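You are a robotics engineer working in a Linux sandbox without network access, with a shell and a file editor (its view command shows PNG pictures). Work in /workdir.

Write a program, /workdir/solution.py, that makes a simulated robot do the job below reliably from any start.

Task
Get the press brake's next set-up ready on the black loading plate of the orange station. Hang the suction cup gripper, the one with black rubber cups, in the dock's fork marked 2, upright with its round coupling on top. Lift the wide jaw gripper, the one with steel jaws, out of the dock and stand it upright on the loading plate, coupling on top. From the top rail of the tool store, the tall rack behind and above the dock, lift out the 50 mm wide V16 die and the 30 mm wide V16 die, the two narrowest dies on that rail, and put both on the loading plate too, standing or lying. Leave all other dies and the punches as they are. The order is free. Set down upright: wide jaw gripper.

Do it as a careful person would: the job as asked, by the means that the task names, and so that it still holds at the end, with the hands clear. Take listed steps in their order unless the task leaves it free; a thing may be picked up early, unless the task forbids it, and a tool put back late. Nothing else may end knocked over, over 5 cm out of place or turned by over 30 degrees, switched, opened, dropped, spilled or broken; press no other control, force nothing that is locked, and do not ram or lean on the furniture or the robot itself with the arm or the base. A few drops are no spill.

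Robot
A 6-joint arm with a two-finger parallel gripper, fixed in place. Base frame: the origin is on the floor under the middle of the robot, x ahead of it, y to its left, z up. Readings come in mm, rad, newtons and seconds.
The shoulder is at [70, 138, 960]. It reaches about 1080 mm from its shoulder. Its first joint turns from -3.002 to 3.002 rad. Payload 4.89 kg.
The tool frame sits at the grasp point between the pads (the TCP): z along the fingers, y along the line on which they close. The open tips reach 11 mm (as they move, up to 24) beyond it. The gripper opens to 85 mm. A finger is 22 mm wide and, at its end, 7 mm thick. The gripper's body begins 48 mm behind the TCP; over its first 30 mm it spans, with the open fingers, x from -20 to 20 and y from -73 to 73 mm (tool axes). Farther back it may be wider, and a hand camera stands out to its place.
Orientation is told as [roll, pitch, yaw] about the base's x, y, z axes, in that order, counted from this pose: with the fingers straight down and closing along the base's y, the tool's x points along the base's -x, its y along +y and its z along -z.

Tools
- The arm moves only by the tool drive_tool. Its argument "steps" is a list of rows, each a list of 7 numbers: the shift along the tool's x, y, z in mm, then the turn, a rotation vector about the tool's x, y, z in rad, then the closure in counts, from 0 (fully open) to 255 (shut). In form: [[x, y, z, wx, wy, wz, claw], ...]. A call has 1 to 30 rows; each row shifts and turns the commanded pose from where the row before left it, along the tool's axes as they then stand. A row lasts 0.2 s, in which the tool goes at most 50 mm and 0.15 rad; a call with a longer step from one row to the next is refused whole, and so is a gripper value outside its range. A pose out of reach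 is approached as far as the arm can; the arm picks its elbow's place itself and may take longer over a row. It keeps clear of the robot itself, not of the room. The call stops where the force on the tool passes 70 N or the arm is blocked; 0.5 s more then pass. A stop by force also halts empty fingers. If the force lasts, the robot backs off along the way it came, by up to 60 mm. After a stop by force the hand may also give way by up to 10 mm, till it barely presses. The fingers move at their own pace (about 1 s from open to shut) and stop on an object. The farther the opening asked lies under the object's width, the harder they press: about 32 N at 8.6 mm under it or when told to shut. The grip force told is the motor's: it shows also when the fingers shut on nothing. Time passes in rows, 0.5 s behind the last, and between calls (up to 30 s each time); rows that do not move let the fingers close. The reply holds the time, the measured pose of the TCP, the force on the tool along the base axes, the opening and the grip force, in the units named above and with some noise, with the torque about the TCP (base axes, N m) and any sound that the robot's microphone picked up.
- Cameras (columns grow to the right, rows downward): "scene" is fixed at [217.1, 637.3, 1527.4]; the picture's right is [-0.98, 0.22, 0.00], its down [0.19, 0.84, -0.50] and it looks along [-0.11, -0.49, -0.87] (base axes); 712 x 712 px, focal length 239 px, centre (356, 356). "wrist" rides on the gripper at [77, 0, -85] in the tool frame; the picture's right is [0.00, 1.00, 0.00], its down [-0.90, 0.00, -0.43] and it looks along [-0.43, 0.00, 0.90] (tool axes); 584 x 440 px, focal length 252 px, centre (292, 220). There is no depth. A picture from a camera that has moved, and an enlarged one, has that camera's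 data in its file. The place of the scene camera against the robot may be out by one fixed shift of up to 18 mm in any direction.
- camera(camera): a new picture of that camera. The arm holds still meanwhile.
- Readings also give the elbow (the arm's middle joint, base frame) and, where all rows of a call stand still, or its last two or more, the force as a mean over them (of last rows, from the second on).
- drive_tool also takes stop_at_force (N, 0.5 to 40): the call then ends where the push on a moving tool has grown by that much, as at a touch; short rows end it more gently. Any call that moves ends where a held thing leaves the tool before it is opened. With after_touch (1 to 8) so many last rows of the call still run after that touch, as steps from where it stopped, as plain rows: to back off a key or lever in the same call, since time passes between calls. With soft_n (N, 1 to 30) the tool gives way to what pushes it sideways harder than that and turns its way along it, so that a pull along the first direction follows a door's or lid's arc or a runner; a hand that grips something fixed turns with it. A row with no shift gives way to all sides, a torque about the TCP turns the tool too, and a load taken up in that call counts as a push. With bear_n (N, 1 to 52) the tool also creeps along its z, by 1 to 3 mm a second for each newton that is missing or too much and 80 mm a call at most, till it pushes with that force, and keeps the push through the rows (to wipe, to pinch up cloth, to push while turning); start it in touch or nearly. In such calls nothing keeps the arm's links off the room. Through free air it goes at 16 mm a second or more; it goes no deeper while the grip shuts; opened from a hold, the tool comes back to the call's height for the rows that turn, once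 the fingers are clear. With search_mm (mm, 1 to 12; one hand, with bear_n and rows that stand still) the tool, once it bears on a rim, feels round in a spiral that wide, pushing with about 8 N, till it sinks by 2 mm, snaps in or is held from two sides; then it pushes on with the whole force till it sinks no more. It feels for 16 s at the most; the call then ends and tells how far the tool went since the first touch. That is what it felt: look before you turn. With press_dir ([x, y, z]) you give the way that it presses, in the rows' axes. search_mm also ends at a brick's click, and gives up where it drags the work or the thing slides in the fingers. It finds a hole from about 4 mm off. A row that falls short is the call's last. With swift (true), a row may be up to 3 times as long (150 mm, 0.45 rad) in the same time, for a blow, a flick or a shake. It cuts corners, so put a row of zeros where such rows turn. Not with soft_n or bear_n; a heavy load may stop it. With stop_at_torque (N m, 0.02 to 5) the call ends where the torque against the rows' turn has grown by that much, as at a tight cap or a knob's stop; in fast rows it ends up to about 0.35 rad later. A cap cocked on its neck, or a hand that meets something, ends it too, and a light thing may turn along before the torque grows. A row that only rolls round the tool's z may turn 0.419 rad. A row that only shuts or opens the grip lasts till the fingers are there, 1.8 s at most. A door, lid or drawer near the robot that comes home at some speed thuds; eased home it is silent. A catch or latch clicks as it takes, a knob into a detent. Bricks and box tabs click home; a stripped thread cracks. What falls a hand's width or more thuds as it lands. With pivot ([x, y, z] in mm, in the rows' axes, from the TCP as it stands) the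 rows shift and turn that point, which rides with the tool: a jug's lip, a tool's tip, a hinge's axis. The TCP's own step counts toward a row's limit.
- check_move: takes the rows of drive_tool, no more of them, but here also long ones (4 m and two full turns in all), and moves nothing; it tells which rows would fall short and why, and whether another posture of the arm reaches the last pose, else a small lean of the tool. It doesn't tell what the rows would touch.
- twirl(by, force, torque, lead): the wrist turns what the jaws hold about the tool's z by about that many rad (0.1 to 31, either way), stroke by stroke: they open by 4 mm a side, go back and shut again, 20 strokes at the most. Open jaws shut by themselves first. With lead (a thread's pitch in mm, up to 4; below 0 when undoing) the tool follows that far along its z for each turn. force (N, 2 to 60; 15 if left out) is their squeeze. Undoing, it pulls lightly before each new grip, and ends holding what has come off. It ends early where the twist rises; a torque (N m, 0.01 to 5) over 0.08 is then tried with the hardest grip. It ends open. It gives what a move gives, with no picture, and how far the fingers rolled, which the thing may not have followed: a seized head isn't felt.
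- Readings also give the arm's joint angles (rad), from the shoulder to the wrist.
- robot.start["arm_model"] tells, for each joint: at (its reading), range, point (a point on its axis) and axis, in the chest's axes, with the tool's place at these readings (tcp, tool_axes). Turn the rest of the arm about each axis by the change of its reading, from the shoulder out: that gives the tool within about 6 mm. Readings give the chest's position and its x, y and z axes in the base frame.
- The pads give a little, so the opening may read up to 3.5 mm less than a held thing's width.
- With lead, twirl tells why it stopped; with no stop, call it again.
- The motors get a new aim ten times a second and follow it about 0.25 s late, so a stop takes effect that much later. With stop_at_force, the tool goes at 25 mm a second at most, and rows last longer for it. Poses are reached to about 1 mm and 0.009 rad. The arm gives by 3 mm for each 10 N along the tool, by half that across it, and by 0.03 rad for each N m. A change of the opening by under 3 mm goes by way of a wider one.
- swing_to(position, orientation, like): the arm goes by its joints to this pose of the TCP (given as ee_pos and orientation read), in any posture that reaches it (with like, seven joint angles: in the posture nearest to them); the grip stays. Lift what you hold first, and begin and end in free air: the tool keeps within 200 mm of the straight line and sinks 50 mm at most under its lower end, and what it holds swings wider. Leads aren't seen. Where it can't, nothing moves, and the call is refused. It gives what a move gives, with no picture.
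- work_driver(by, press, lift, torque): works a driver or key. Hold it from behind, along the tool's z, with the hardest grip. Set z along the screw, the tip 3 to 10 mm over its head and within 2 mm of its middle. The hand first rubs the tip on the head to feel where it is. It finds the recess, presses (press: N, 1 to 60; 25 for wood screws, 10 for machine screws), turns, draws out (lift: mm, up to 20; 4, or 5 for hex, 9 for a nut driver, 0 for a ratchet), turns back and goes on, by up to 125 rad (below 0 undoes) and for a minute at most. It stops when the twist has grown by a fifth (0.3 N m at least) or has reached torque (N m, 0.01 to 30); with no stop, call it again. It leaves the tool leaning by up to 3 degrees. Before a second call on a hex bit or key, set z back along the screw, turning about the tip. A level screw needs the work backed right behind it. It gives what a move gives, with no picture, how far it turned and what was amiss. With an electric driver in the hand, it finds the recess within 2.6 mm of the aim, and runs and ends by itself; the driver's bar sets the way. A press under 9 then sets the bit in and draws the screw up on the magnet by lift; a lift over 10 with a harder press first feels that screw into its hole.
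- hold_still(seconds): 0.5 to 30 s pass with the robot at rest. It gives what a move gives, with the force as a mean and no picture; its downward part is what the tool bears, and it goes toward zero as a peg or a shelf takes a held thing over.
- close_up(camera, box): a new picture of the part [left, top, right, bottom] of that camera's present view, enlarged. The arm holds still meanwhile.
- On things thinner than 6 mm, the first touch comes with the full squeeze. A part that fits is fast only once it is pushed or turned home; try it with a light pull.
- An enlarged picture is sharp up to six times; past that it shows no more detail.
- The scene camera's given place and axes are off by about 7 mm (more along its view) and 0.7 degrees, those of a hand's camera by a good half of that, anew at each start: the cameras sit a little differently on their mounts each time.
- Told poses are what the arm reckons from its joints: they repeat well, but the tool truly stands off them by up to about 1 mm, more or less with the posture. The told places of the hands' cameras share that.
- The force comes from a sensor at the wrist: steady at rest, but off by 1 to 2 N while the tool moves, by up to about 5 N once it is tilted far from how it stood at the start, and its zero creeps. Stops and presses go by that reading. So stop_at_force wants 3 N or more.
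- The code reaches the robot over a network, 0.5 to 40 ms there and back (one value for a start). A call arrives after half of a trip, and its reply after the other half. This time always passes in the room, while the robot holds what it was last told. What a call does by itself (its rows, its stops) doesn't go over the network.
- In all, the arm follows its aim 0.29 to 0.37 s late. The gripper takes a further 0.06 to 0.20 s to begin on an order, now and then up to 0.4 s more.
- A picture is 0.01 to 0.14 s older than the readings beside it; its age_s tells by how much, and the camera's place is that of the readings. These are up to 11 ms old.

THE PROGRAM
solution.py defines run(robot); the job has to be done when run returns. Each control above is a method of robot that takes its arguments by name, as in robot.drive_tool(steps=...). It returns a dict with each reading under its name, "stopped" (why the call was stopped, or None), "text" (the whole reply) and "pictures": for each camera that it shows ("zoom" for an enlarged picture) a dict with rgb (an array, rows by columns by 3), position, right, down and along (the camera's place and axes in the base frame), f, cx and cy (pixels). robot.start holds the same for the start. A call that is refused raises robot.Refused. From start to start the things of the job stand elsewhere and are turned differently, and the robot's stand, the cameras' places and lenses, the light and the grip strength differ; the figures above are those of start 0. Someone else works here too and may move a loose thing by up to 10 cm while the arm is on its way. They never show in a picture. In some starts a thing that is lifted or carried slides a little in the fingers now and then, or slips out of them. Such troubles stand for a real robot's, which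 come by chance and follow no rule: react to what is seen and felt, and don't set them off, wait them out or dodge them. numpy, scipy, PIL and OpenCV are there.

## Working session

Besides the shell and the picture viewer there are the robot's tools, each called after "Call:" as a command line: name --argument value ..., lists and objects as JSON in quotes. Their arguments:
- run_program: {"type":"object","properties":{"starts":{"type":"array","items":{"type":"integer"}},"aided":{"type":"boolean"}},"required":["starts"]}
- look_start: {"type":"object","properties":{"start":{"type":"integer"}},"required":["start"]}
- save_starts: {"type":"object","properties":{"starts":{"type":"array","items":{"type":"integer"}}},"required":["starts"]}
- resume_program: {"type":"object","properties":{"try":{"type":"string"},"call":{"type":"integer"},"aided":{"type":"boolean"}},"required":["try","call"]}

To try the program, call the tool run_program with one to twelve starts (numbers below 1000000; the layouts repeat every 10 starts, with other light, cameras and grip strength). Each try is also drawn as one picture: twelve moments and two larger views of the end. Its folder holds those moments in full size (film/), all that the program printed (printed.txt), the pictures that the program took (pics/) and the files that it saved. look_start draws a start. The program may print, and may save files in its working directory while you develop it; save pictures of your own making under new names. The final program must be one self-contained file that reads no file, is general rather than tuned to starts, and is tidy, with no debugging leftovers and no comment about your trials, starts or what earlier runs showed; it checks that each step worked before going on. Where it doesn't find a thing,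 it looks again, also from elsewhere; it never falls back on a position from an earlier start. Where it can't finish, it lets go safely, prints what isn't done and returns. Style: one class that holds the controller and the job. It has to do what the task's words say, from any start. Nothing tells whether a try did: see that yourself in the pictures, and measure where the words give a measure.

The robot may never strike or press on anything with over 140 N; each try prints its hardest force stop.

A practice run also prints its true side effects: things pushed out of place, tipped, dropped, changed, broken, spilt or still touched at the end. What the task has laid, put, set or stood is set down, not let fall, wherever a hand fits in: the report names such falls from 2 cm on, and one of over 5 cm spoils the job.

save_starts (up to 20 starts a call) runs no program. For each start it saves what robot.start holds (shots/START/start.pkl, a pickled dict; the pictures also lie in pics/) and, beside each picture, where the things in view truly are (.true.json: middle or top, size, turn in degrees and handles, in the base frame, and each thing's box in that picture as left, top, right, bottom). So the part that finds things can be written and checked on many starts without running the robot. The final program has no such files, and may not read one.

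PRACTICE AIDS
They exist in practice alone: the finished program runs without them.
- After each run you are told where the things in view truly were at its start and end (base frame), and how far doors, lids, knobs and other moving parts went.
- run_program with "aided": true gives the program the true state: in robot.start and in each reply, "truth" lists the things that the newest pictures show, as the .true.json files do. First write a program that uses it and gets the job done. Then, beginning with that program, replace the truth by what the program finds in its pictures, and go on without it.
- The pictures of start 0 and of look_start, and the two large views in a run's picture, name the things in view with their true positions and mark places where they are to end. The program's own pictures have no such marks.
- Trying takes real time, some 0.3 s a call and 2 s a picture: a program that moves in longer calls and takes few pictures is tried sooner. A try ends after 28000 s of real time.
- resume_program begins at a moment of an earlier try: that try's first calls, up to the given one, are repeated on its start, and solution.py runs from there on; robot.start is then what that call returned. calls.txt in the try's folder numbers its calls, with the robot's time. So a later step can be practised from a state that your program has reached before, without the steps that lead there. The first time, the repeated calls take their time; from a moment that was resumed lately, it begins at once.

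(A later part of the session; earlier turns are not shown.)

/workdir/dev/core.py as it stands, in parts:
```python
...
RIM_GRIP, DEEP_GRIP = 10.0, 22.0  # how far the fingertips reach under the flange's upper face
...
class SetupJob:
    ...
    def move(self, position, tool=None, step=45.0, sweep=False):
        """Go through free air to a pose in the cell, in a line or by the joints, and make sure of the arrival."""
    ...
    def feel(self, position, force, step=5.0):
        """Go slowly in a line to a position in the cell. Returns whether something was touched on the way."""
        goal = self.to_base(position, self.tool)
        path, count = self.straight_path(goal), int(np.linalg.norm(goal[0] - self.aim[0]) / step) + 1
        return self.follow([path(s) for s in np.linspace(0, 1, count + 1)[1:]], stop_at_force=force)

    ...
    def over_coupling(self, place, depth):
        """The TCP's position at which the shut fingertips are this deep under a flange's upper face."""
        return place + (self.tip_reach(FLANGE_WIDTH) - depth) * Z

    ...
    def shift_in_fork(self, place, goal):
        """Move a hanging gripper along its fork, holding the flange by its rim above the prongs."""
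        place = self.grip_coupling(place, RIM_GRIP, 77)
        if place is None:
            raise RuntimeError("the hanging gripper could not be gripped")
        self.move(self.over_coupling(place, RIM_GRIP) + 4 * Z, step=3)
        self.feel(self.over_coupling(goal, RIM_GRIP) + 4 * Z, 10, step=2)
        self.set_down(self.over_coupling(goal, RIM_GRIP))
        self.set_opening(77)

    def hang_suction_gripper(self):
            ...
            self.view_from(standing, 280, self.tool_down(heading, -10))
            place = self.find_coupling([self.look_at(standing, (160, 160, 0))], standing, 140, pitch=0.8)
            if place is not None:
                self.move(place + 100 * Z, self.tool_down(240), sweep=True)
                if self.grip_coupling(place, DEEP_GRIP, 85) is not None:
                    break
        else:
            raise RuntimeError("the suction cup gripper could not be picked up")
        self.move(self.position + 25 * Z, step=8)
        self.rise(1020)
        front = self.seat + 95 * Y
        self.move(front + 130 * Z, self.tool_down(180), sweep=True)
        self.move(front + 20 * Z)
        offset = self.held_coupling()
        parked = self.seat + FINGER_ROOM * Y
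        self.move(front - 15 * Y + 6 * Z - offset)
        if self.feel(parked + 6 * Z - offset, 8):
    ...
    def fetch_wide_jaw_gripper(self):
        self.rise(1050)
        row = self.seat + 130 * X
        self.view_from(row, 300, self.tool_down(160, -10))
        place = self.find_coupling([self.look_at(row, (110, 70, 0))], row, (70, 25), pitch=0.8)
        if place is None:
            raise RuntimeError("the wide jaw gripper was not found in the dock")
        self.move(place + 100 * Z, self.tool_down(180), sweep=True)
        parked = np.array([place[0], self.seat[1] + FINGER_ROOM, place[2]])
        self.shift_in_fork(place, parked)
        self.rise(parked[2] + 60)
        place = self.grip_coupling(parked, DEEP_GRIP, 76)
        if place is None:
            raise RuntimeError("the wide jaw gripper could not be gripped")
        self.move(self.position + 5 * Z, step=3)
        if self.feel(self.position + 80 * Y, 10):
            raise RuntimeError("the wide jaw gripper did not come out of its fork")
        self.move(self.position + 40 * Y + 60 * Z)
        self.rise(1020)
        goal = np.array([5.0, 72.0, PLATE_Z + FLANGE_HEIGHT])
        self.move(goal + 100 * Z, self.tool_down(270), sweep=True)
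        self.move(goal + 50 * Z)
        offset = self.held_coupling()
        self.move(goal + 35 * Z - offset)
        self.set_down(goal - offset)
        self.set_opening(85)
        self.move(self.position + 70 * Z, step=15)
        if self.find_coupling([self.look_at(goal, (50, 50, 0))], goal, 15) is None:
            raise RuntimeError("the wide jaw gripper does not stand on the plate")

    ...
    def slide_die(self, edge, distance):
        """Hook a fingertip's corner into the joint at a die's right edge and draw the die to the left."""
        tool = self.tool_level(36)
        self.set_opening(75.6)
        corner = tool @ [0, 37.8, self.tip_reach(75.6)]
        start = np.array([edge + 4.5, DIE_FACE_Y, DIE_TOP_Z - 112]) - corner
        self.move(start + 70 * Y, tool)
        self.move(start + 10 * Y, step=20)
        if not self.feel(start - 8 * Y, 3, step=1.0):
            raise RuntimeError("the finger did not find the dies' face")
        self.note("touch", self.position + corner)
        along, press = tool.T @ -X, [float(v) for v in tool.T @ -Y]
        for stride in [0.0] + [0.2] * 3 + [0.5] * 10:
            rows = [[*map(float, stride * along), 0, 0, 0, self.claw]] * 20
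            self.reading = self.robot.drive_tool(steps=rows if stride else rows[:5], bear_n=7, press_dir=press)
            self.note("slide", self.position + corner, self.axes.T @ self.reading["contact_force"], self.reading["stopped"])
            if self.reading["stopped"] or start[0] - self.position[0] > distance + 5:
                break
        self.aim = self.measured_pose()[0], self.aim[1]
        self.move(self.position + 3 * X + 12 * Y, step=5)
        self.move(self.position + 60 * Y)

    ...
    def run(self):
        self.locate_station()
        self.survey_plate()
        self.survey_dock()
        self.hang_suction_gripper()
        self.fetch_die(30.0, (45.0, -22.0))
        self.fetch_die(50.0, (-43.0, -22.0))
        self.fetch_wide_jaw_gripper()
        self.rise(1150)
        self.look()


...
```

```bash
cd /workdir; python3 - <<'EOF'
s=open('dev/core.py').read()
def rep(a,b):
    global s
    assert s.count(a)==1,(a,s.count(a)); s=s.replace(a,b)
rep("""        self.move(self.over_coupling(place, RIM_GRIP) + 4 * Z, step=3)
        self.feel(self.over_coupling(goal, RIM_GRIP) + 4 * Z, 10, step=2)""","""        self.feel(self.over_coupling(place, RIM_GRIP) + 5 * Z, 35, step=2)
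        self.feel(self.over_coupling(goal, RIM_GRIP) + 5 * Z, 10, step=2)""")
rep("self.move(self.position + 25 * Z, step=8)","self.feel(self.position + 25 * Z, 35)")
rep("""        self.move(self.position + 5 * Z, step=3)
        if self.feel(self.position + 80 * Y, 10):""","""        lifted = self.over_coupling(place, DEEP_GRIP) + 5 * Z
        self.feel(lifted, 35, step=2)
        if self.feel(lifted + 80 * Y, 10):""")
rep("goal = np.array([5.0, 72.0,","goal = np.array([7.0, 78.0,")
rep("(45.0, -22.0)","(53.0, -24.0)")
rep("(-43.0, -22.0)","(-48.0, -24.0)")
rep("""        self.move(self.position + 3 * X + 12 * Y, step=5)
        self.move(self.position + 60 * Y)""","""        self.feel(self.position + tool @ [0, 6, -6], 10)
        self.move(self.position + tool @ [0, 0, -20] + 5 * Y, step=10)
        self.move(self.position + 50 * Y)""")
open('dev/core.py','w').write(s)
EOF
cat dev/core.py dev/tail.py > solution.py
```

```text
(no output)
```

Call:
run_program --starts '[30,31,33,34,35,36,37,38,39,32]'

```text
start 30: the program ran to its end; ended at 243 s after 118 calls; force stops 0; side effects: top die is still touched; picture: runs/018_start30/film.png
truly, at the start (base frame, mm): suction cup gripper middle [244.0, 607.0, 867.0], turned -162.0 degrees; second gripper fork top [443.0, -98.0, 668.0], turned -135.0 degrees; wide jaw gripper middle [549.0, 9.0, 735.0], turned -135.0 degrees; black loading plate top [170.0, 608.0, 800.0], turned -135.0 degrees; vee-sixteen die middle [654.0, -379.0, 1415.0], turned -135.0 degrees; vee-sixteen die middle [611.0, -421.0, 1415.0], turned -135.0 degrees
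truly, at the end (base frame, mm): suction cup gripper middle [443.0, -96.0, 735.0], turned 135.0 degrees; second gripper fork top [443.0, -98.0, 668.0], turned -135.0 degrees; wide jaw gripper middle [549.0, 9.0, 735.0], turned -135.0 degrees; black loading plate top [170.0, 608.0, 800.0], turned -135.0 degrees; vee-sixteen die middle [166.0, 542.0, 850.0], turned 45.0 degrees; vee-sixteen die middle [226.0, 625.0, 814.0], turned 45.0 degrees; thickness feeler arm middle [160.0, 748.0, 808.0], turned to -0.0 degrees (shut 0.0, open 40.0)
truly, parts that move: thickness feeler arm turns from 0 (shut) to 40 (open) degrees: -0 at the start, -0 to -0 on the way, -0 at the end
.8 -0.6] w 59.1  
 221.9 rest/set_opening/fetch_die                 [ -387.9 -1030.3  1419.5] e [ 0.6  0.1 -0.5] F [3.3 1.  0.2] w 49.9  
 224.4 feel/fetch_die/run                         [ -388.4 -1031.3  1458.6] e [ 0.1 -0.9 -1.4] F [  3.1   0.6 -15.5] w 49.9  
 226.8 move/fetch_die                             [-388.5 -901.  1459. ] e [-0. -1. -1.] F [  2.8  -0.1 -15. ] w 49.9  
  pic 21 wrist 252
 230.6 move/go_to_rack_hub                        [-329.5 -700.2 1250.1] e [ 0.5 -0.2  0.1] F [  0.1  -0.8 -15.5] w 49.9  
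 236.7 move/fetch_die                             [ -46.7  -23.9 1050.8] e [1.3 0.1 0.8] F [ -0.1  -1.1 -16. ] w 49.9  
 238.4 move/fetch_die                             [ -48.7  -23.5 1049.9] e [-0.7  0.5 -0.1] F [  0.7  -0.3 -16. ] w 49.9  
 240.6 move/fetch_die                             [-47.9 -23.5 876.9] e [0.1 0.5 1.9] F [  1.1   1.3 -10.5] w 49.9  
 242.2 move/fetch_die                             [-47.8 -23.6 874.7] e [ 0.2  0.4 -0.3] F [-0.1  2.5 -9.5] w 49.9  
  pic 22 wrist 252
 243.3 feel/set_down/fetch_die                    [-47.8 -24.6 871.4] e [0. 0. 0.] F [  0.4  -0.1 -14.5] w 49.9 stopped in row 3: the force on the tool changed by as much as was asked; the commanded pose now lies on the row's line, as far along as the tool got 
    set down [ 0.21 -0.58 47.8 ]
Traceback (most recent call last):
  File "solution.py", line 689, in run
    job.run()
    ~~~~~~~^^
  File "solution.py", line 656, in run
    self.fetch_die(50.0, (-48.0, -24.0))
    ~~~~~~~~~~~~~~^^^^^^^^^^^^^^^^^^^^^^
  File "solution.py", line 643, in fetch_die
    self.set_down(np.array([*spot, PLATE_Z + 3 + self.tip_reach(width)]))
    ~~~~~~~~~~~~~^^^^^^^^^^^^^^^^^^^^^^^^^^^^^^^^^^^^^^^^^^^^^^^^^^^^^^^^
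  File "solution.py", line 499, in set_down
    raise RuntimeError("the held thing met something on its way down")
RuntimeError: the held thing met something on its way down

clock: 243.3
ee_pos: [150.8, 556.3, 872.8]
orientation: [0.0, 0.007, 2.356]
contact_force: [0.4, 0.2, -14.5]
wrist_torque: [0.07, 0.09, 0.02]
gripper_width: 49.9
grip_force: 23.7
joint angles: [1.173, 0.342, 0.0, 1.904, 2.243, 1.578, -1.183]
elbow: [109.1, 134.0, 1359.9]
joints allow a turn about the tool's z of: [4.189, -1.745]
chest position: [0.1, 0.0, 959.9]
chest axes: [[1.0, 0.0, -0.0001], [0.0, 1.0, -0.0003], [0.0001, 0.0003, 1.0]]
stopped in row 3: the force on the tool changed by as much as was asked; the commanded pose now lies on the row's line, as far along as the tool got

start 31: the program ran to its end; ended at 57 s after 27 calls; force stops 0; side effects: gripper tipped; gripper on the floor; gripper was dropped, not set down; picture: runs/018_start31/film.png
truly, at the start (base frame, mm): suction cup gripper middle [621.0, 264.0, 867.0], turned 177.0 degrees; second gripper fork top [244.0, -382.0, 668.0], turned 180.0 degrees; wide jaw gripper middle [395.0, -382.0, 735.0], turned 180.0 degrees; black loading plate top [550.0, 310.0, 800.0], turned 180.0 degrees; thickness feeler arm middle [642.0, 416.0, 808.0], turned to -0.0 degrees (shut 0.0, open 40.0)
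truly, at the end (base frame, mm): suction cup gripper middle [772.0, -59.0, 32.0], turned -121.0 degrees; second gripper fork top [244.0, -382.0, 668.0], turned 180.0 degrees; wide jaw gripper middle [395.0, -382.0, 735.0], turned 180.0 degrees; black loading plate top [550.0, 310.0, 800.0], turned 180.0 degrees; thickness feeler arm middle [642.0, 416.0, 808.0], turned to -0.0 degrees (shut 0.0, open 40.0)
truly, parts that move: thickness feeler arm turns from 0 (shut) to 40 (open) degrees: -0 at the start, -0 to -0 on the way, -0 at the end; tool lift slides from 0 (shut) to 420 (open) mm: -0 at the start, -0 to -0 on the way, -0 at the end
0.2 -0.7 -0.3] F [ 0.4 -0.5 -2. ] w 85.2  
  40.5 move/view_from                             [  18.5  -11.  1096. ] e [-0.3  0.3  0.5] F [ 0.8 -0.1 -0.2] w 85.2  
  pic 8 wrist 290
    coupling 0.78 [ 71.4 -48.  922. ]
  42.8 move/hang_suction_gripper                  [  71.2  -48.  1021.7] e [-0.2 -0.  -0.3] F [0. 0. 0.] w 85.2  
  44.1 rest/set_opening/grip_coupling             [  71.1  -47.9 1021.8] e [-0.3  0.1 -0.2] F [0.1 0.1 0. ] w 85.2  
  45.8 move/grip_coupling                         [ 71.2 -47.9 981.8] e [-0.2  0.1 -0.2] F [ 0.3 -0.4  0. ] w 85.2  
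  pic 9 wrist 595
    coupling 0.83 [ 71.9 -48.  922. ]
  47.6 move/grip_coupling                         [ 71.7 -47.6 957.3] e [-0.2  0.4  0.3] F [ 0.2 -0.1  0.4] w 85.2  
  50.1 feel/grip_coupling/hang_suction_gripper    [ 71.4 -47.8 917.2] e [-0.5  0.2  0.9] F [ 0.3 -0.2  0. ] w 85.2  
  51.9 rest/set_opening/grip_coupling             [ 71.8 -48.7 916.6] e [-0.1 -0.7  0.3] F [ 1.  -2.7  0.1] w 67.7  
  53.8 feel/hang_suction_gripper/run              [ 71.6 -48.5 941.6] e [-0.2  0.2 -0. ] F [-0.2 -0.1 -9. ] w 67.7  
  56.7 move/rise                                  [  71.1  -48.4 1020.7] e [0. 0. 0.] F [-0.1 -0.5 -0.5] w 0.0 stopped in row 6: the held thing left the tool; the commanded pose is now the measured one 
Traceback (most recent call last):
  File "solution.py", line 689, in run
    job.run()
    ~~~~~~~^^
  File "solution.py", line 654, in run
    self.hang_suction_gripper()
    ~~~~~~~~~~~~~~~~~~~~~~~~~^^
  File "solution.py", line 524, in hang_suction_gripper
    self.rise(1020)
    ~~~~~~~~~^^^^^^
  File "solution.py", line 191, in rise
    self.move([*self.position[:2], height])
    ~~~~~~~~~^^^^^^^^^^^^^^^^^^^^^^^^^^^^^^
  File "solution.py", line 164, in move
    raise RuntimeError(f"a move was stopped: {self.reading['stopped']}")
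RuntimeError: a move was stopped: stopped in row 6: the held thing left the tool; the commanded pose is now the measured one

clock: 56.7
ee_pos: [618.4, 262.9, 1020.7]
orientation: [0.0, 0.002, 1.051]
contact_force: [-0.1, -0.5, -0.5]
wrist_torque: [0.05, -0.02, 0.01]
gripper_width: 0.0
grip_force: 26.4
joint angles: [0.222, 0.298, 0.0, 1.541, 1.836, 1.571, -0.829]
elbow: [179.9, 34.0, 1365.9]
joints allow a turn about the tool's z of: [3.84, -2.094]
chest position: [-0.1, 0.0, 960.0]
chest axes: [[1.0, 0.0, 0.0], [0.0, 1.0, 0.0], [0.0, 0.0, 1.0]]
heard: thud, thud
stopped in row 6: the held thing left the tool; the commanded pose is now the measured one

start 33: the program ran to its end; ended at 426 s after 175 calls; force stops 0; side effects: none; picture: runs/018_start33/film.png
truly, at the start (base frame, mm): suction cup gripper middle [132.0, 542.0, 867.0], turned -132.0 degrees; second gripper fork top [372.0, -168.0, 668.0], turned -135.0 degrees; wide jaw gripper middle [479.0, -62.0, 735.0], turned -135.0 degrees
truly, at the end (base frame, mm): suction cup gripper middle [372.0, -168.0, 735.0], turned 168.0 degrees; wide jaw gripper middle [479.0, -62.0, 735.0], turned -135.0 degrees; black loading plate top [99.0, 537.0, 800.0], turned -135.0 degrees; vee-sixteen die middle [583.0, -449.0, 1415.0], turned -135.0 degrees; vee-sixteen die middle [156.0, 555.0, 814.0], turned 45.0 degrees; vee-sixteen die middle [638.0, -394.0, 1415.0], turned -135.0 degrees; gooseneck punch middle [428.0, -588.0, 1415.0], turned -135.0 degrees; vee-twenty die middle [541.0, -491.0, 1151.0], turned -135.0 degrees; vee-twenty die middle [559.0, -473.0, 1151.0], turned -135.0 degrees; vee-twenty die middle [520.0, -513.0, 1151.0], turned -135.0 degrees; vee-twenty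 die middle [584.0, -449.0, 1151.0], turned -135.0 degrees; vee-twenty die middle [502.0, -530.0, 1151.0], turned -135.0 degrees; vee-sixteen die middle [711.0, -322.0, 1415.0], turned -135.0 degrees; vee-twenty die middle [486.0, -547.0, 1151.0], turned -135.0 degrees; vee-twenty die middle [639.0, -394.0, 1151.0], turned -135.0 degrees; vee-sixteen die middle [438.0, -595.0, 1151.0], turned -135.0 degrees
truly, parts that move: thickness feeler arm turns from 0 (shut) to 40 (open) degrees: -0 at the start, -0 to -0 on the way, -0 at the end; tool lift slides from 0 (shut) to 420 (open) mm: -0 at the start, -0 to -0 on the way, -0 at the end
0.5 -958.4 1382.3] e [0.3 0.3 0.4] F [-3.   5.8  1.4] w 85.1  
 385.8 move/measure_die                           [-355.8 -899.1 1460.2] e [0.2 0.9 0.2] F [-1.6  7.6  1. ] w 85.1  
  pic 22 wrist 335
    dies [[-379.9, -332.1], [-327.1, -229.4], [-224.4, -200.0]]
 387.3 rest/set_opening/slide_die                 [-355.8 -899.1 1460.2] e [0.2 0.9 0.2] F [-1.7  7.2  0.5] w 75.2  
 389.8 move/slide_die                             [-365.6 -966.6 1383.4] e [-0.4  0.4  0.4] F [-2.6  6.6  1.7] w 75.2  
 392.1 move/slide_die                             [ -365.  -1027.1  1383. ] e [ 0.2 -0.1 -0. ] F [-2.2  6.9  1.5] w 75.2  
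 395.4 feel/slide_die/fetch_die                   [ -365.4 -1037.3  1383.4] e [0. 0. 0.] F [-2.7  7.8  1.8] w 75.6 stopped in row 14: the force on the tool changed by as much as was asked; the commanded pose now lies on the row's line, as far along as the tool got 
    touch [ -326.64 -1026.33  1383.37]
    slide [ -326.71 -1026.12  1383.47] [-2.46  7.29  1.6 ] None
    slide [ -331.81 -1026.25  1383.37] [-2.04  7.15  1.8 ] None
    slide [ -335.48 -1026.52  1383.17] [-2.11  7.5   1.5 ] None
    slide [ -340.22 -1026.16  1383.27] [-1.97  6.93  1.1 ] None
    slide [ -349.84 -1026.28  1383.37] [-2.11  7.36  1.8 ] None
    slide [ -359.88 -1026.26  1383.57] [-1.75  7.43  1.7 ] None
 421.6 feel/slide_die/fetch_die                   [ -397.3 -1029.2  1383.3] e [-0.  -0.3 -0.3] F [-2.7  6.5  1.4] w 75.2  
 423.8 move/slide_die                             [ -409.6 -1008.2  1383. ] e [-0.6 -0.2 -0.3] F [-2.4  6.5  1.6] w 75.2  
 425.6 move/slide_die                             [-409.3 -958.4 1382.6] e [ 0.4 -0.2 -0.4] F [-2.2  6.5  1.9] w 75.2  
Traceback (most recent call last):
  File "solution.py", line 689, in run
    job.run()
    ~~~~~~~^^
  File "solution.py", line 656, in run
    self.fetch_die(50.0, (-48.0, -24.0))
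    ~~~~~~~~~~~~~~^^^^^^^^^^^^^^^^^^^^^^
  File "solution.py", line 635, in fetch_die
    raise RuntimeError(f"the {width:.0f} mm die could not be gripped")
RuntimeError: the 50 mm die could not be gripped

clock: 425.6
ee_pos: [487.5, -429.4, 1382.6]
orientation: [2.773, -1.569, -2.929]
contact_force: [-6.2, 3.0, 1.9]
wrist_torque: [-0.01, 0.23, -0.19]
gripper_width: 75.2
grip_force: 0.0
joint angles: [-1.436, 0.086, 0.0, 1.747, 3.412, 0.29, 0.01]
elbow: [72.0, -35.0, 1383.0]
joints allow a turn about the tool's z of: [2.967, -2.967]
chest position: [-0.1, 0.1, 959.9]
chest axes: [[1.0, 0.0, 0.0], [0.0, 1.0, 0.0], [0.0, 0.0, 1.0]]

start 34: the program ran to its end; ended at 18 s after 9 calls; force stops 0; side effects: none; picture: runs/018_start34/film.png
truly, at the start (base frame, mm): suction cup gripper middle [186.0, 746.0, 867.0], turned -139.0 degrees; second gripper fork top [549.0, 9.0, 668.0], turned -135.0 degrees; wide jaw gripper middle [655.0, 115.0, 735.0], turned -135.0 degrees; black loading plate top [276.0, 714.0, 800.0], turned -135.0 degrees
truly, at the end (base frame, mm): suction cup gripper middle [186.0, 746.0, 867.0], turned -139.0 degrees; second gripper fork top [549.0, 9.0, 668.0], turned -135.0 degrees; wide jaw gripper middle [655.0, 115.0, 735.0], turned -135.0 degrees; black loading plate top [276.0, 714.0, 800.0], turned -135.0 degrees; thickness feeler arm middle [266.0, 854.0, 808.0], turned to -0.0 degrees (shut 0.0, open 40.0)
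truly, parts that move: thickness feeler arm turns from 0 (shut) to 40 (open) degrees: -0 at the start, -0 to -0 on the way, -0 at the end
   2.8 move/rise                                  [-151.4 -353.4 1150.4] e [-0.2  0.1  0.4] F [-0.2 -0.4 -0.3] w 85.0  
   6.0 move/view_from                             [ -97.7  -43.6 1149.4] e [-0.2  0.4  0.3] F [ 0.1 -0.7 -0.2] w 85.0  
  pic 1 wrist 369
  10.1 move/view_from                             [  11.4   25.8 1061.8] e [0.4 0.4 0.2] F [-0.2 -0.1 -0.4] w 85.0  
  pic 2 wrist 448
  13.5 move/view_from                             [ -57.8    0.4 1050.2] e [-0.1 -0.2  0.3] F [-0.3 -0.1  0. ] w 85.0  
  pic 3 wrist 651
  18.1 move/view_from                             [  52.3 -160.5 1006.2] e [-0.4  0.3 -0.3] F [1.1 0.6 0. ] w 85.0  
  pic 4 wrist 607
Traceback (most recent call last):
  File "solution.py", line 689, in run
    job.run()
    ~~~~~~~^^
  File "solution.py", line 652, in run
    self.survey_plate()
    ~~~~~~~~~~~~~~~~~^^
  File "solution.py", line 425, in survey_plate
    self.view_from(PLATE_MIDDLE, 370, self.tool_down(heading, lean))
    ~~~~~~~~~~~~~~^^^^^^^^^^^^^^^^^^^^^^^^^^^^^^^^^^^^^^^^^^^^^^^^^^
  File "solution.py", line 220, in view_from
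    self.move(target - tool @ (self.lens_position + distance * self.lens_axes[:, 2]), tool, sweep=True)
    ~~~~~~~~~^^^^^^^^^^^^^^^^^^^^^^^^^^^^^^^^^^^^^^^^^^^^^^^^^^^^^^^^^^^^^^^^^^^^^^^^^^^^^^^^^^^^^^^^^^
  File "solution.py", line 163, in move
    if self.glide(path(goal), step):
                  ~~~~^^^^^^
  File "solution.py", line 155, in joint_path
    first, last = self.arm_joints(*self.aim), self.arm_joints(*goal)
                                              ~~~~~~~~~~~~~~~^^^^^^^
  File "solution.py", line 106, in arm_joints
    raise RuntimeError("a pose is out of the arm's reach")
RuntimeError: a pose is out of the arm's reach

clock: 18.1
ee_pos: [429.7, 637.9, 1006.2]
orientation: [0.002, -0.351, 2.525]
contact_force: [0.3, 1.2, 0.0]
wrist_torque: [-0.18, 0.01, 0.07]
gripper_width: 85.0
grip_force: 0.1
joint angles: [0.749, 0.593, 0.0, 1.159, 1.676, 1.229, -1.791]
elbow: [229.0, 166.9, 1312.0]
joints allow a turn about the tool's z of: [4.712, -1.222]
chest position: [-0.1, 0.0, 960.0]
chest axes: [[1.0, 0.0, 0.0], [0.0, 1.0, 0.0], [0.0, 0.0, 1.0]]

start 35: the program ran to its end; ended at 76 s after 38 calls; force stops 0; side effects: none; picture: runs/018_start35/film.png
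truly, at the start (base frame, mm): suction cup gripper middle [766.0, -258.0, 867.0], turned 123.0 degrees; second gripper fork top [8.0, -549.0, 668.0], turned 135.0 degrees; wide jaw gripper middle [115.0, -655.0, 735.0], turned 135.0 degrees; black loading plate top [714.0, -276.0, 800.0], turned 135.0 degrees
truly, at the end (base frame, mm): suction cup gripper middle [20.0, -535.0, 735.0], turned 64.0 degrees; second gripper fork top [8.0, -549.0, 668.0], turned 135.0 degrees; wide jaw gripper middle [115.0, -655.0, 735.0], turned 135.0 degrees; black loading plate top [714.0, -276.0, 800.0], turned 135.0 degrees
truly, parts that move: thickness feeler arm turns from 0 (shut) to 40 (open) degrees: -0 at the start, -0 to -0 on the way, -0 at the end
.3  
  62.5 move/hang_suction_gripper                  [-306.2 -597.6  810.1] e [-0.   0.9  0.1] F [-0.1 -0.1 -8.3] w 66.3  
  pic 10 wrist 521
    coupling 0.7 [-304.7  -597.11  814.1 ]
    held offset [1.5 0.5 4. ]
  64.5 move/hang_suction_gripper                  [-307.5 -613.   792.5] e [0.2 1.  0.5] F [-0.4  0.1 -8.1] w 66.3  
  68.0 feel/hang_suction_gripper/run              [-307.5 -675.   792. ] e [0.1 8.  0. ] F [-0.7 -0.  -8.2] w 66.3  
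  68.9 feel/set_down/hang_suction_gripper         [-307.3 -675.1  790.1] e [0.3 7.9 0.1] F [-0.2 -0.2 -8.5] w 66.3  
  71.5 feel/set_down/hang_suction_gripper         [-307.5 -675.3  785. ] e [0. 0. 0.] F [-0.1 -0.  -8.3] w 66.3 stopped in row 10: the force on the tool changed by as much as was asked; the commanded pose now lies on the row's line, as far along as the tool got 
    set down [ 0.12  7.7  -1.  ]
  73.4 rest/set_opening/hang_suction_gripper      [-307.5 -675.5  785.1] e [ 0.  -0.1  0.1] F [-0.4  0.4  0.1] w 75.7  
  74.5 move/rise                                  [-307.4 -675.2  791.8] e [  0.1   0.3 -58.2] F [-0.5  0.2 -0.3] w 75.7  
  75.4 move/rise                                  [-307.4 -675.2  791.8] e [  0.1   0.3 -58.2] F [-0.4  0.5 -0.2] w 75.7  
  76.3 move/rise                                  [-307.4 -675.2  791.8] e [  0.1   0.3 -58.2] F [-0.1  0.4 -0.2] w 75.7  
Traceback (most recent call last):
  File "solution.py", line 689, in run
    job.run()
    ~~~~~~~^^
  File "solution.py", line 654, in run
    self.hang_suction_gripper()
    ~~~~~~~~~~~~~~~~~~~~~~~~~^^
  File "solution.py", line 535, in hang_suction_gripper
    self.rise(parked[2] + 60)
    ~~~~~~~~~^^^^^^^^^^^^^^^^
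  File "solution.py", line 191, in rise
    self.move([*self.position[:2], height])
    ~~~~~~~~~^^^^^^^^^^^^^^^^^^^^^^^^^^^^^^
  File "solution.py", line 171, in move
    raise RuntimeError("the arm fell short of a pose")
RuntimeError: the arm fell short of a pose

clock: 76.3
ee_pos: [19.2, -534.6, 792.1]
orientation: [0.002, -0.003, -0.787]
contact_force: [0.2, 0.4, -0.2]
wrist_torque: [-0.04, 0.02, -0.01]
gripper_width: 75.7
grip_force: 0.1
joint angles: [-1.902, 0.438, 0.0, 2.049, 2.487, 1.566, -1.115]
elbow: [7.9, -173.0, 1344.9]
out of reach, approached as far as the arm can: row 1 (row 1: the arm would meet the robot's body; short by 7.0 mm and 0.0 rad)
joints allow a turn about the tool's z of: [4.014, -1.92]
chest position: [0.1, 0.0, 959.8]
chest axes: [[1.0, 0.0, 0.0], [0.0, 1.0, 0.0], [0.0, 0.0, 1.0]]

start 36: the program ran to its end; ended at 19 s after 9 calls; force stops 0; side effects: none; picture: runs/018_start36/film.png
truly, at the start (base frame, mm): suction cup gripper middle [303.0, 754.0, 867.0], turned -20.0 degrees; second gripper fork top [584.0, -27.0, 668.0], turned -135.0 degrees; wide jaw gripper middle [691.0, 80.0, 735.0], turned -135.0 degrees; black loading plate top [311.0, 679.0, 800.0], turned -135.0 degrees; vee-sixteen die middle [795.0, -308.0, 1415.0], turned -135.0 degrees; vee-sixteen die middle [753.0, -351.0, 1415.0], turned -135.0 degrees
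truly, at the end (base frame, mm): suction cup gripper middle [303.0, 754.0, 867.0], turned -20.0 degrees; second gripper fork top [584.0, -27.0, 668.0], turned -135.0 degrees; wide jaw gripper middle [691.0, 80.0, 735.0], turned -135.0 degrees; black loading plate top [311.0, 679.0, 800.0], turned -135.0 degrees; vee-sixteen die middle [795.0, -308.0, 1415.0], turned -135.0 degrees; vee-sixteen die middle [753.0, -351.0, 1415.0], turned -135.0 degrees; thickness feeler arm middle [301.0, 819.0, 808.0], turned to -0.0 degrees (shut 0.0, open 40.0)
truly, parts that move: thickness feeler arm turns from 0 (shut) to 40 (open) degrees: -0 at the start, -0 to -0 on the way, -0 at the end
   5.6 move/view_from                             [ -96.3  -44.7 1149.9] e [ 0.6 -0.2  0.4] F [ 0.4 -0.4  0. ] w 85.1  
  pic 1 wrist 369
   9.5 move/view_from                             [  11.8   24.5 1061.1] e [ 1.3 -0.1 -0.8] F [ 0.3  0.  -0.2] w 85.1  
  11.2 move/view_from                             [   9.5   24.7 1062.1] e [-1.   0.   0.2] F [ 0.6 -0.1 -0.6] w 85.1  
  pic 2 wrist 448
  14.5 move/view_from                             [ -58.3   -0.7 1050.5] e [-0.9 -0.4  0.3] F [ 0.4 -0.1  0.2] w 85.1  
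  pic 3 wrist 651
  19.1 move/view_from                             [  53.1 -160.1 1006.8] e [-0.5  0.4 -0.2] F [-0.1  0.6 -0.6] w 85.1  
  pic 4 wrist 607
Traceback (most recent call last):
  File "solution.py", line 689, in run
    job.run()
    ~~~~~~~^^
  File "solution.py", line 652, in run
    self.survey_plate()
    ~~~~~~~~~~~~~~~~~^^
  File "solution.py", line 425, in survey_plate
    self.view_from(PLATE_MIDDLE, 370, self.tool_down(heading, lean))
    ~~~~~~~~~~~~~~^^^^^^^^^^^^^^^^^^^^^^^^^^^^^^^^^^^^^^^^^^^^^^^^^^
  File "solution.py", line 220, in view_from
    self.move(target - tool @ (self.lens_position + distance * self.lens_axes[:, 2]), tool, sweep=True)
    ~~~~~~~~~^^^^^^^^^^^^^^^^^^^^^^^^^^^^^^^^^^^^^^^^^^^^^^^^^^^^^^^^^^^^^^^^^^^^^^^^^^^^^^^^^^^^^^^^^^
  File "solution.py", line 163, in move
    if self.glide(path(goal), step):
                  ~~~~^^^^^^
  File "solution.py", line 155, in joint_path
    first, last = self.arm_joints(*self.aim), self.arm_joints(*goal)
                                              ~~~~~~~~~~~~~~~^^^^^^^
  File "solution.py", line 106, in arm_joints
    raise RuntimeError("a pose is out of the arm's reach")
RuntimeError: a pose is out of the arm's reach

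clock: 19.1
ee_pos: [459.2, 602.4, 1006.8]
orientation: [-0.002, -0.349, 2.525]
contact_force: [-0.5, 0.3, -0.6]
wrist_torque: [-0.04, -0.05, -0.01]
gripper_width: 85.1
grip_force: 0.2
joint angles: [0.684, 0.565, 0.0, 1.199, 1.67, 1.234, -1.855]
elbow: [231.9, 149.0, 1318.9]
joints allow a turn about the tool's z of: [4.887, -1.047]
chest position: [0.0, 0.1, 959.9]
chest axes: [[1.0, 0.0, 0.0], [0.0, 1.0, 0.0], [0.0, 0.0, 1.0]]

start 37: the program ran to its end; ended at 404 s after 187 calls; force stops 0; side effects: none; picture: runs/018_start37/film.png
truly, at the start (base frame, mm): suction cup gripper middle [244.0, 552.0, 867.0], turned 95.0 degrees; second gripper fork top [513.0, -98.0, 668.0], turned -135.0 degrees; wide jaw gripper middle [620.0, 9.0, 735.0], turned -135.0 degrees; vee-sixteen die middle [725.0, -379.0, 1415.0], turned -135.0 degrees; vee-sixteen die middle [682.0, -421.0, 1415.0], turned -135.0 degrees
truly, at the end (base frame, mm): suction cup gripper middle [514.0, -97.0, 735.0], turned 35.0 degrees; second gripper fork top [513.0, -98.0, 668.0], turned -135.0 degrees; wide jaw gripper middle [614.0, 17.0, 735.0], turned -135.0 degrees; vee-sixteen die middle [226.0, 554.0, 814.0], turned 45.0 degrees; vee-sixteen die middle [297.0, 625.0, 814.0], turned 45.0 degrees; vee-twenty die middle [855.0, -248.0, 892.0], turned -135.0 degrees; vee-twenty die middle [782.0, -321.0, 892.0], turned -135.0 degrees
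truly, parts that move: thickness feeler arm turns from 0 (shut) to 40 (open) degrees: -0 at the start, -0 to -0 on the way, -0 at the end; tool lift slides from 0 (shut) to 420 (open) mm: -0 at the start, -0 to -0 on the way, -0 at the end
rk/fetch_wide_jaw_gripper  [-155.3 -681.7  800.8] e [ 0.2 -0.1 -0.5] F [  0.1  -0.9 -11.1] w 68.1  
 388.4 feel/set_down/shift_in_fork                [-155.3 -681.9  800.4] e [ 0.2 -0.3  0.1] F [  0.3  -0.7 -10.7] w 68.1  
 390.5 feel/set_down/shift_in_fork                [-155.  -681.7  796.3] e [0. 0. 0.] F [ 0.3 -0.  -9.2] w 68.1 stopped in row 8: the force on the tool changed by as much as was asked; the commanded pose now lies on the row's line, as far along as the tool got 
    set down [ 0.5  -0.14 -0.02]
 391.9 rest/set_opening/shift_in_fork             [-155.5 -681.3  796. ] e [-0.4  0.4 -0.3] F [ 0.2 -0.9  0.1] w 76.4  
 393.7 move/rise                                  [-155.6 -680.8  850.1] e [-0.1  0.6  0.1] F [ 0.1 -0.5 -0.2] w 76.4  
 394.9 rest/set_opening/grip_coupling             [-155.6 -680.8  850. ] e [-0.1  0.6 -0. ] F [ 0.1 -0.7 -0.3] w 76.4  
 396.5 move/grip_coupling                         [-155.6 -680.8  850. ] e [-0.1  0.9 -0. ] F [ 0.4 -0.6 -0.1] w 76.4  
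  pic 29 wrist 808
    coupling 0.83 [-155.03 -682.11  790.  ]
 398.1 move/grip_coupling                         [-155.7 -681.2  825.1] e [-0.6  0.9  0.1] F [ 0.4 -0.8  0.4] w 76.4  
 400.8 feel/grip_coupling/fetch_wide_jaw_gripper  [-155.4 -681.   785.2] e [0. 0. 0.] F [ 0.1 -0.4  0.6] w 76.4 stopped in row 9: the force on the tool changed by as much as was asked; the commanded pose now lies on the row's line, as far along as the tool got 
 402.0 rest/set_opening/grip_coupling             [-155.4 -681.5  785.3] e [-0.  -0.6  0.1] F [0.9 2.  1. ] w 76.4  
 403.8 move/rise                                  [-154.8 -682.7  849.9] e [ 0.6 -1.2 -0.1] F [ 0.6 -0.7 -0.1] w 76.4  
Traceback (most recent call last):
  File "solution.py", line 689, in run
    job.run()
    ~~~~~~~^^
  File "solution.py", line 657, in run
    self.fetch_wide_jaw_gripper()
    ~~~~~~~~~~~~~~~~~~~~~~~~~~~^^
  File "solution.py", line 556, in fetch_wide_jaw_gripper
    raise RuntimeError("the wide jaw gripper could not be gripped")
RuntimeError: the wide jaw gripper could not be gripped

clock: 403.8
ee_pos: [613.6, 15.9, 849.5]
orientation: [-0.002, 0.002, 0.785]
contact_force: [0.9, -0.1, -0.1]
wrist_torque: [0.01, 0.13, -0.02]
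gripper_width: 76.4
grip_force: 0.1
joint angles: [-0.215, 0.36, 0.0, 1.958, 2.318, 1.573, -1.0]
elbow: [206.9, -25.1, 1357.9]
joints allow a turn about the tool's z of: [4.014, -1.92]
chest position: [0.1, 0.1, 960.1]
chest axes: [[1.0, 0.0, 0.0], [0.0, 1.0, 0.0], [0.0, 0.0, 1.0]]

start 38: the program ran to its end; ended at 246 s after 117 calls; force stops 0; side effects: top die is still touched; picture: runs/018_start38/film.png
truly, at the start (base frame, mm): suction cup gripper middle [223.0, 611.0, 867.0], turned 25.0 degrees; second gripper fork top [513.0, -98.0, 668.0], turned -135.0 degrees; wide jaw gripper middle [620.0, 9.0, 735.0], turned -135.0 degrees; black loading plate top [240.0, 608.0, 800.0], turned -135.0 degrees; vee-sixteen die middle [725.0, -379.0, 1415.0], turned -135.0 degrees; vee-sixteen die middle [682.0, -421.0, 1415.0], turned -135.0 degrees
truly, at the end (base frame, mm): suction cup gripper middle [515.0, -97.0, 735.0], turned -38.0 degrees; second gripper fork top [513.0, -98.0, 668.0], turned -135.0 degrees; wide jaw gripper middle [620.0, 9.0, 735.0], turned -135.0 degrees; black loading plate top [240.0, 608.0, 800.0], turned -135.0 degrees; vee-sixteen die middle [248.0, 533.0, 839.0], turned 45.0 degrees; vee-sixteen die middle [297.0, 625.0, 814.0], turned 45.0 degrees; thickness feeler arm middle [230.0, 748.0, 808.0], turned to -0.0 degrees (shut 0.0, open 40.0)
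truly, parts that move: thickness feeler arm turns from 0 (shut) to 40 (open) degrees: -0 at the start, -0 to -0 on the way, -0 at the end
16.2] w 49.9  
 224.3 move/fetch_die                             [-374.4 -899.2 1458.9] e [-0.2  0.8 -1.1] F [ -2.1  -2.2 -15.7] w 49.9  
  pic 21 wrist 252
 228.6 move/go_to_rack_hub                        [-331.  -699.4 1250. ] e [-1.   0.6  0. ] F [  1.   -0.7 -14.6] w 49.9  
 234.8 move/fetch_die                             [ -48.2  -22.2 1050.2] e [-0.2  1.8  0.2] F [ -0.1  -0.6 -14.4] w 49.9  
 237.4 move/fetch_die                             [ -48.2  -25.3 1048.8] e [-0.2 -1.3 -1.2] F [  0.1  -0.6 -15.8] w 49.9  
 239.0 move/fetch_die                             [ -48.   -24.5 1050.2] e [ 0.  -0.5  0.2] F [  0.4  -0.3 -14.7] w 49.9  
 241.3 move/fetch_die                             [-47.8 -23.3 878.5] e [0.2 0.7 3.5] F [ 0.   3.  -5.2] w 49.9  
 242.9 move/fetch_die                             [-48.4 -26.2 873.1] e [-0.4 -2.2 -1.9] F [  0.6  -3.2 -10.4] w 49.9  
 244.6 move/fetch_die                             [-48.  -24.8 874. ] e [-0.  -0.8 -1. ] F [ -0.6  -5.2 -11.1] w 49.9  
  pic 22 wrist 252
 246.0 feel/set_down/fetch_die                    [-47.7 -22.4 864.3] e [0. 0. 0.] F [ -0.   -0.3 -11.8] w 49.9 stopped in row 4: the force on the tool changed by as much as was asked; the commanded pose now lies on the row's line, as far along as the tool got 
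    set down [ 0.32  1.64 40.76]
Traceback (most recent call last):
  File "solution.py", line 689, in run
    job.run()
    ~~~~~~~^^
  File "solution.py", line 656, in run
    self.fetch_die(50.0, (-48.0, -24.0))
    ~~~~~~~~~~~~~~^^^^^^^^^^^^^^^^^^^^^^
  File "solution.py", line 643, in fetch_die
    self.set_down(np.array([*spot, PLATE_Z + 3 + self.tip_reach(width)]))
    ~~~~~~~~~~~~~^^^^^^^^^^^^^^^^^^^^^^^^^^^^^^^^^^^^^^^^^^^^^^^^^^^^^^^^
  File "solution.py", line 499, in set_down
    raise RuntimeError("the held thing met something on its way down")
RuntimeError: the held thing met something on its way down

clock: 246.0
ee_pos: [222.1, 558.6, 864.5]
orientation: [0.0, 0.0, 2.353]
contact_force: [0.2, -0.2, -11.8]
wrist_torque: [0.14, 0.05, -0.06]
gripper_width: 49.9
grip_force: 27.0
joint angles: [1.056, 0.389, 0.0, 1.862, 2.25, 1.571, -1.299]
elbow: [133.1, 144.1, 1352.9]
joints allow a turn about the tool's z of: [4.363, -1.745]
chest position: [-0.0, 0.1, 959.9]
chest axes: [[1.0, 0.0, -0.0001], [0.0, 1.0, -0.0003], [0.0001, 0.0003, 1.0]]
stopped in row 4: the force on the tool changed by as much as was asked; the commanded pose now lies on the row's line, as far along as the tool got

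start 39: the program ran to its end; ended at 319 s after 152 calls; force stops 0; side effects: none; picture: runs/018_start39/film.png
truly, at the start (base frame, mm): suction cup gripper middle [121.0, 667.0, 867.0], turned 140.0 degrees; second gripper fork top [443.0, -98.0, 668.0], turned -135.0 degrees; wide jaw gripper middle [549.0, 9.0, 735.0], turned -135.0 degrees; black loading plate top [170.0, 608.0, 800.0], turned -135.0 degrees
truly, at the end (base frame, mm): wide jaw gripper middle [118.0, 668.0, 867.0], turned -45.0 degrees; black loading plate top [170.0, 608.0, 800.0], turned -135.0 degrees; vee-sixteen die middle [156.0, 553.0, 814.0], turned 45.0 degrees; vee-sixteen die middle [227.0, 625.0, 814.0], turned 45.0 degrees; thickness feeler arm middle [160.0, 748.0, 808.0], turned to -0.0 degrees (shut 0.0, open 40.0)
truly, parts that move: thickness feeler arm turns from 0 (shut) to 40 (open) degrees: -0 at the start, -0 to -0 on the way, -0 at the end; tool lift slides from 0 (shut) to 420 (open) mm: -0 at the start, -0 to -0 on the way, -0 at the end
3 -680.9  850.3] e [-0.9 -0.1  0.3] F [ 0.4 -0.4 -0.4] w 76.5  
 280.8 move/grip_coupling                         [-155.3 -680.9  850.3] e [ 0.  -0.1  0.3] F [ 0.4 -0.1 -0.3] w 76.5  
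  pic 24 wrist 780
    coupling 0.83 [-154.76 -680.85  790.  ]
 282.6 move/grip_coupling                         [-155.3 -681.2  825.3] e [-0.6 -0.3  0.3] F [-0.1  0.1  0. ] w 76.5  
 285.1 feel/grip_coupling/fetch_wide_jaw_gripper  [-155.5 -681.   784.9] e [-0.7 -0.2  0.6] F [ 0.4 -0.5  0.9] w 76.5  
 287.0 rest/set_opening/grip_coupling             [-155.5 -681.   785. ] e [-0.7 -0.2  0.7] F [ 0.3 -1.8  0.2] w 67.7  
 288.3 feel/fetch_wide_jaw_gripper/run            [-155.4 -680.7  785.6] e [-0.6  0.2 -3.7] F [ 0.1 -0.4 -9.3] w 67.7  
 292.4 feel/fetch_wide_jaw_gripper/run            [-155.8 -601.4  789.3] e [-1.  -0.6 -0. ] F [ -0.4  -0.4 -10.5] w 67.7  
 294.3 move/fetch_wide_jaw_gripper                [-156.2 -561.2  849.5] e [-0.5  0.2  0.2] F [ -0.1  -1.2 -11.4] w 67.7  
 296.6 move/rise                                  [-156.5 -561.2 1020.3] e [-0.3  0.   0.3] F [ -0.1   0.  -11.4] w 67.7  
 302.1 move/fetch_wide_jaw_gripper                [   5.3   78.  1020.9] e [-1.7 -0.  -1.1] F [  0.4  -0.5 -10.5] w 67.7  
 303.8 move/fetch_wide_jaw_gripper                [   6.5   78.5 1021.7] e [-0.5  0.5 -0.3] F [  0.1  -0.3 -11. ] w 67.7  
 305.7 move/fetch_wide_jaw_gripper                [  7.1  77.9 971.9] e [ 0.1 -0.1 -0.1] F [  0.1  -0.1 -10.7] w 67.7  
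  pic 25 wrist 521
    coupling 0.72 [  7.11  79.93 975.89]
    held offset [0. 2. 4.]
 307.7 move/fetch_wide_jaw_gripper                [  6.8  75.7 952.7] e [-0.2 -0.3 -0.3] F [  0.2  -0.4 -10.3] w 67.7  
 309.8 feel/set_down/fetch_wide_jaw_gripper       [  7.3  75.9 922.4] e [ 0.3 -0.1  0.4] F [  0.6   0.5 -11. ] w 67.7  
 312.3 feel/set_down/fetch_wide_jaw_gripper       [  7.1  75.8 917.2] e [0. 0. 0.] F [ 0.8 -1.1 -8.5] w 67.7 stopped in row 10: the force on the tool changed by as much as was asked; the commanded pose now lies on the row's line, as far along as the tool got 
    set down [ 0.11 -0.2  -0.81]
 314.0 rest/set_opening/fetch_wide_jaw_gripper    [  7.1  75.8 917.2] e [0. 0. 0.] F [ 1.2 -0.6  0.2] w 84.7  
 316.5 move/fetch_wide_jaw_gripper                [  7.1  75.7 987.3] e [-0.  -0.1  0.1] F [ 0.1 -0.4 -0.1] w 85.3  
  pic 26 wrist 814
    coupling 0.81 [  7.  77. 922.]
 318.9 move/rise                                  [   7.5   76.2 1150.7] e [0.4 0.6 0.7] F [ 1.  -0.  -0.7] w 85.3  
  pic 27 wrist 252

start 32: the program ran to its end; ended at 333 s after 159 calls; force stops 0; side effects: none; picture: runs/018_start32/film.png
truly, at the start (base frame, mm): suction cup gripper middle [725.0, 314.0, 867.0], turned -163.0 degrees; second gripper fork top [394.0, -432.0, 668.0], turned 180.0 degrees; wide jaw gripper middle [545.0, -432.0, 735.0], turned -180.0 degrees; black loading plate top [700.0, 260.0, 800.0], turned 180.0 degrees
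truly, at the end (base frame, mm): suction cup gripper middle [395.0, -433.0, 735.0], turned 137.0 degrees; second gripper fork top [394.0, -432.0, 668.0], turned 180.0 degrees; wide jaw gripper middle [545.0, -423.0, 735.0], turned 180.0 degrees; black loading plate top [700.0, 260.0, 800.0], turned 180.0 degrees; vee-sixteen die middle [653.0, 232.0, 814.0], turned 0.0 degrees; vee-sixteen die middle [753.0, 232.0, 814.0], turned 0.0 degrees; vee-twenty die middle [529.0, -780.0, 892.0], turned 180.0 degrees; vee-twenty die middle [426.0, -780.0, 892.0], turned 180.0 degrees
truly, parts that move: thickness feeler arm turns from 0 (shut) to 40 (open) degrees: -0 at the start, -0 to -0 on the way, -0 at the end; tool lift slides from 0 (shut) to 420 (open) mm: -0 at the start, -0 to -0 on the way, -0 at the end
5.4 feel/shift_in_fork/fetch_wide_jaw_gripper  [-156.5 -682.4  798.1] e [-1.2 -0.9 -3.2] F [ 1.4  0.8 -9.2] w 68.1  
 316.3 feel/set_down/shift_in_fork                [-156.2 -682.5  796.7] e [-0.9 -1.  -3.6] F [ 1.2  0.3 -9.4] w 68.1  
 318.3 feel/set_down/shift_in_fork                [-155.9 -682.9  796.4] e [0. 0. 0.] F [1.6 2.1 0. ] w 68.1 stopped in row 8: the force on the tool changed by as much as was asked; the commanded pose now lies on the row's line, as far along as the tool got 
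    set down [-0.6  -1.38  0.09]
 319.8 rest/set_opening/shift_in_fork             [-155.9 -682.9  796.4] e [0. 0. 0.] F [ 0.9  1.1 -0.2] w 77.7  
 321.6 move/rise                                  [-156.6 -682.6  850. ] e [-0.7  0.3 -0. ] F [ 0.7  1.4 -0.4] w 77.7  
 323.6 rest/set_opening/grip_coupling             [-156.6 -682.6  849.9] e [-0.7  0.3 -0.1] F [ 0.7  1.5 -0.5] w 75.5  
 325.3 move/grip_coupling                         [-155.6 -681.2  850. ] e [-0.3  0.3 -0. ] F [ 0.6  1.3 -0.3] w 75.5  
  pic 29 wrist 808
    coupling 0.82 [-155.81 -683.06  790.  ]
 327.0 move/grip_coupling                         [-156.  -681.8  824.9] e [-0.2  1.2 -0.1] F [0.9 0.7 0.2] w 75.5  
 329.6 feel/grip_coupling/fetch_wide_jaw_gripper  [-156.  -681.6  786.2] e [0. 0. 0.] F [ 1.1  2.3 -0.7] w 75.5 stopped in row 9: the force on the tool changed by as much as was asked; the commanded pose now lies on the row's line, as far along as the tool got 
 330.9 rest/set_opening/grip_coupling             [-156.  -681.6  786.2] e [0. 0. 0.] F [ 1.1  1.9 -1.2] w 75.5  
 332.8 move/rise                                  [-156.3 -682.5  850.4] e [-0.3 -0.9  0.4] F [ 1.6  0.7 -0.5] w 75.5  
Traceback (most recent call last):
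  File "solution.py", line 689, in run
    job.run()
    ~~~~~~~^^
  File "solution.py", line 657, in run
    self.fetch_wide_jaw_gripper()
    ~~~~~~~~~~~~~~~~~~~~~~~~~~~^^
  File "solution.py", line 556, in fetch_wide_jaw_gripper
    raise RuntimeError("the wide jaw gripper could not be gripped")
RuntimeError: the wide jaw gripper could not be gripped

clock: 332.8
ee_pos: [543.1, -422.8, 849.3]
orientation: [0.0, -0.002, -0.004]
contact_force: [1.6, 0.7, -0.5]
wrist_torque: [-0.1, 0.22, 0.0]
gripper_width: 75.5
grip_force: 0.1
joint angles: [-0.93, 0.529, 0.0, 1.688, 2.217, 1.571, -0.927]
elbow: [194.0, -167.9, 1327.1]
joints allow a turn about the tool's z of: [3.84, -2.094]
chest position: [0.1, 0.1, 959.9]
chest axes: [[1.0, 0.0, 0.0], [0.0, 1.0, 0.0], [0.0, 0.0, 1.0]]
```

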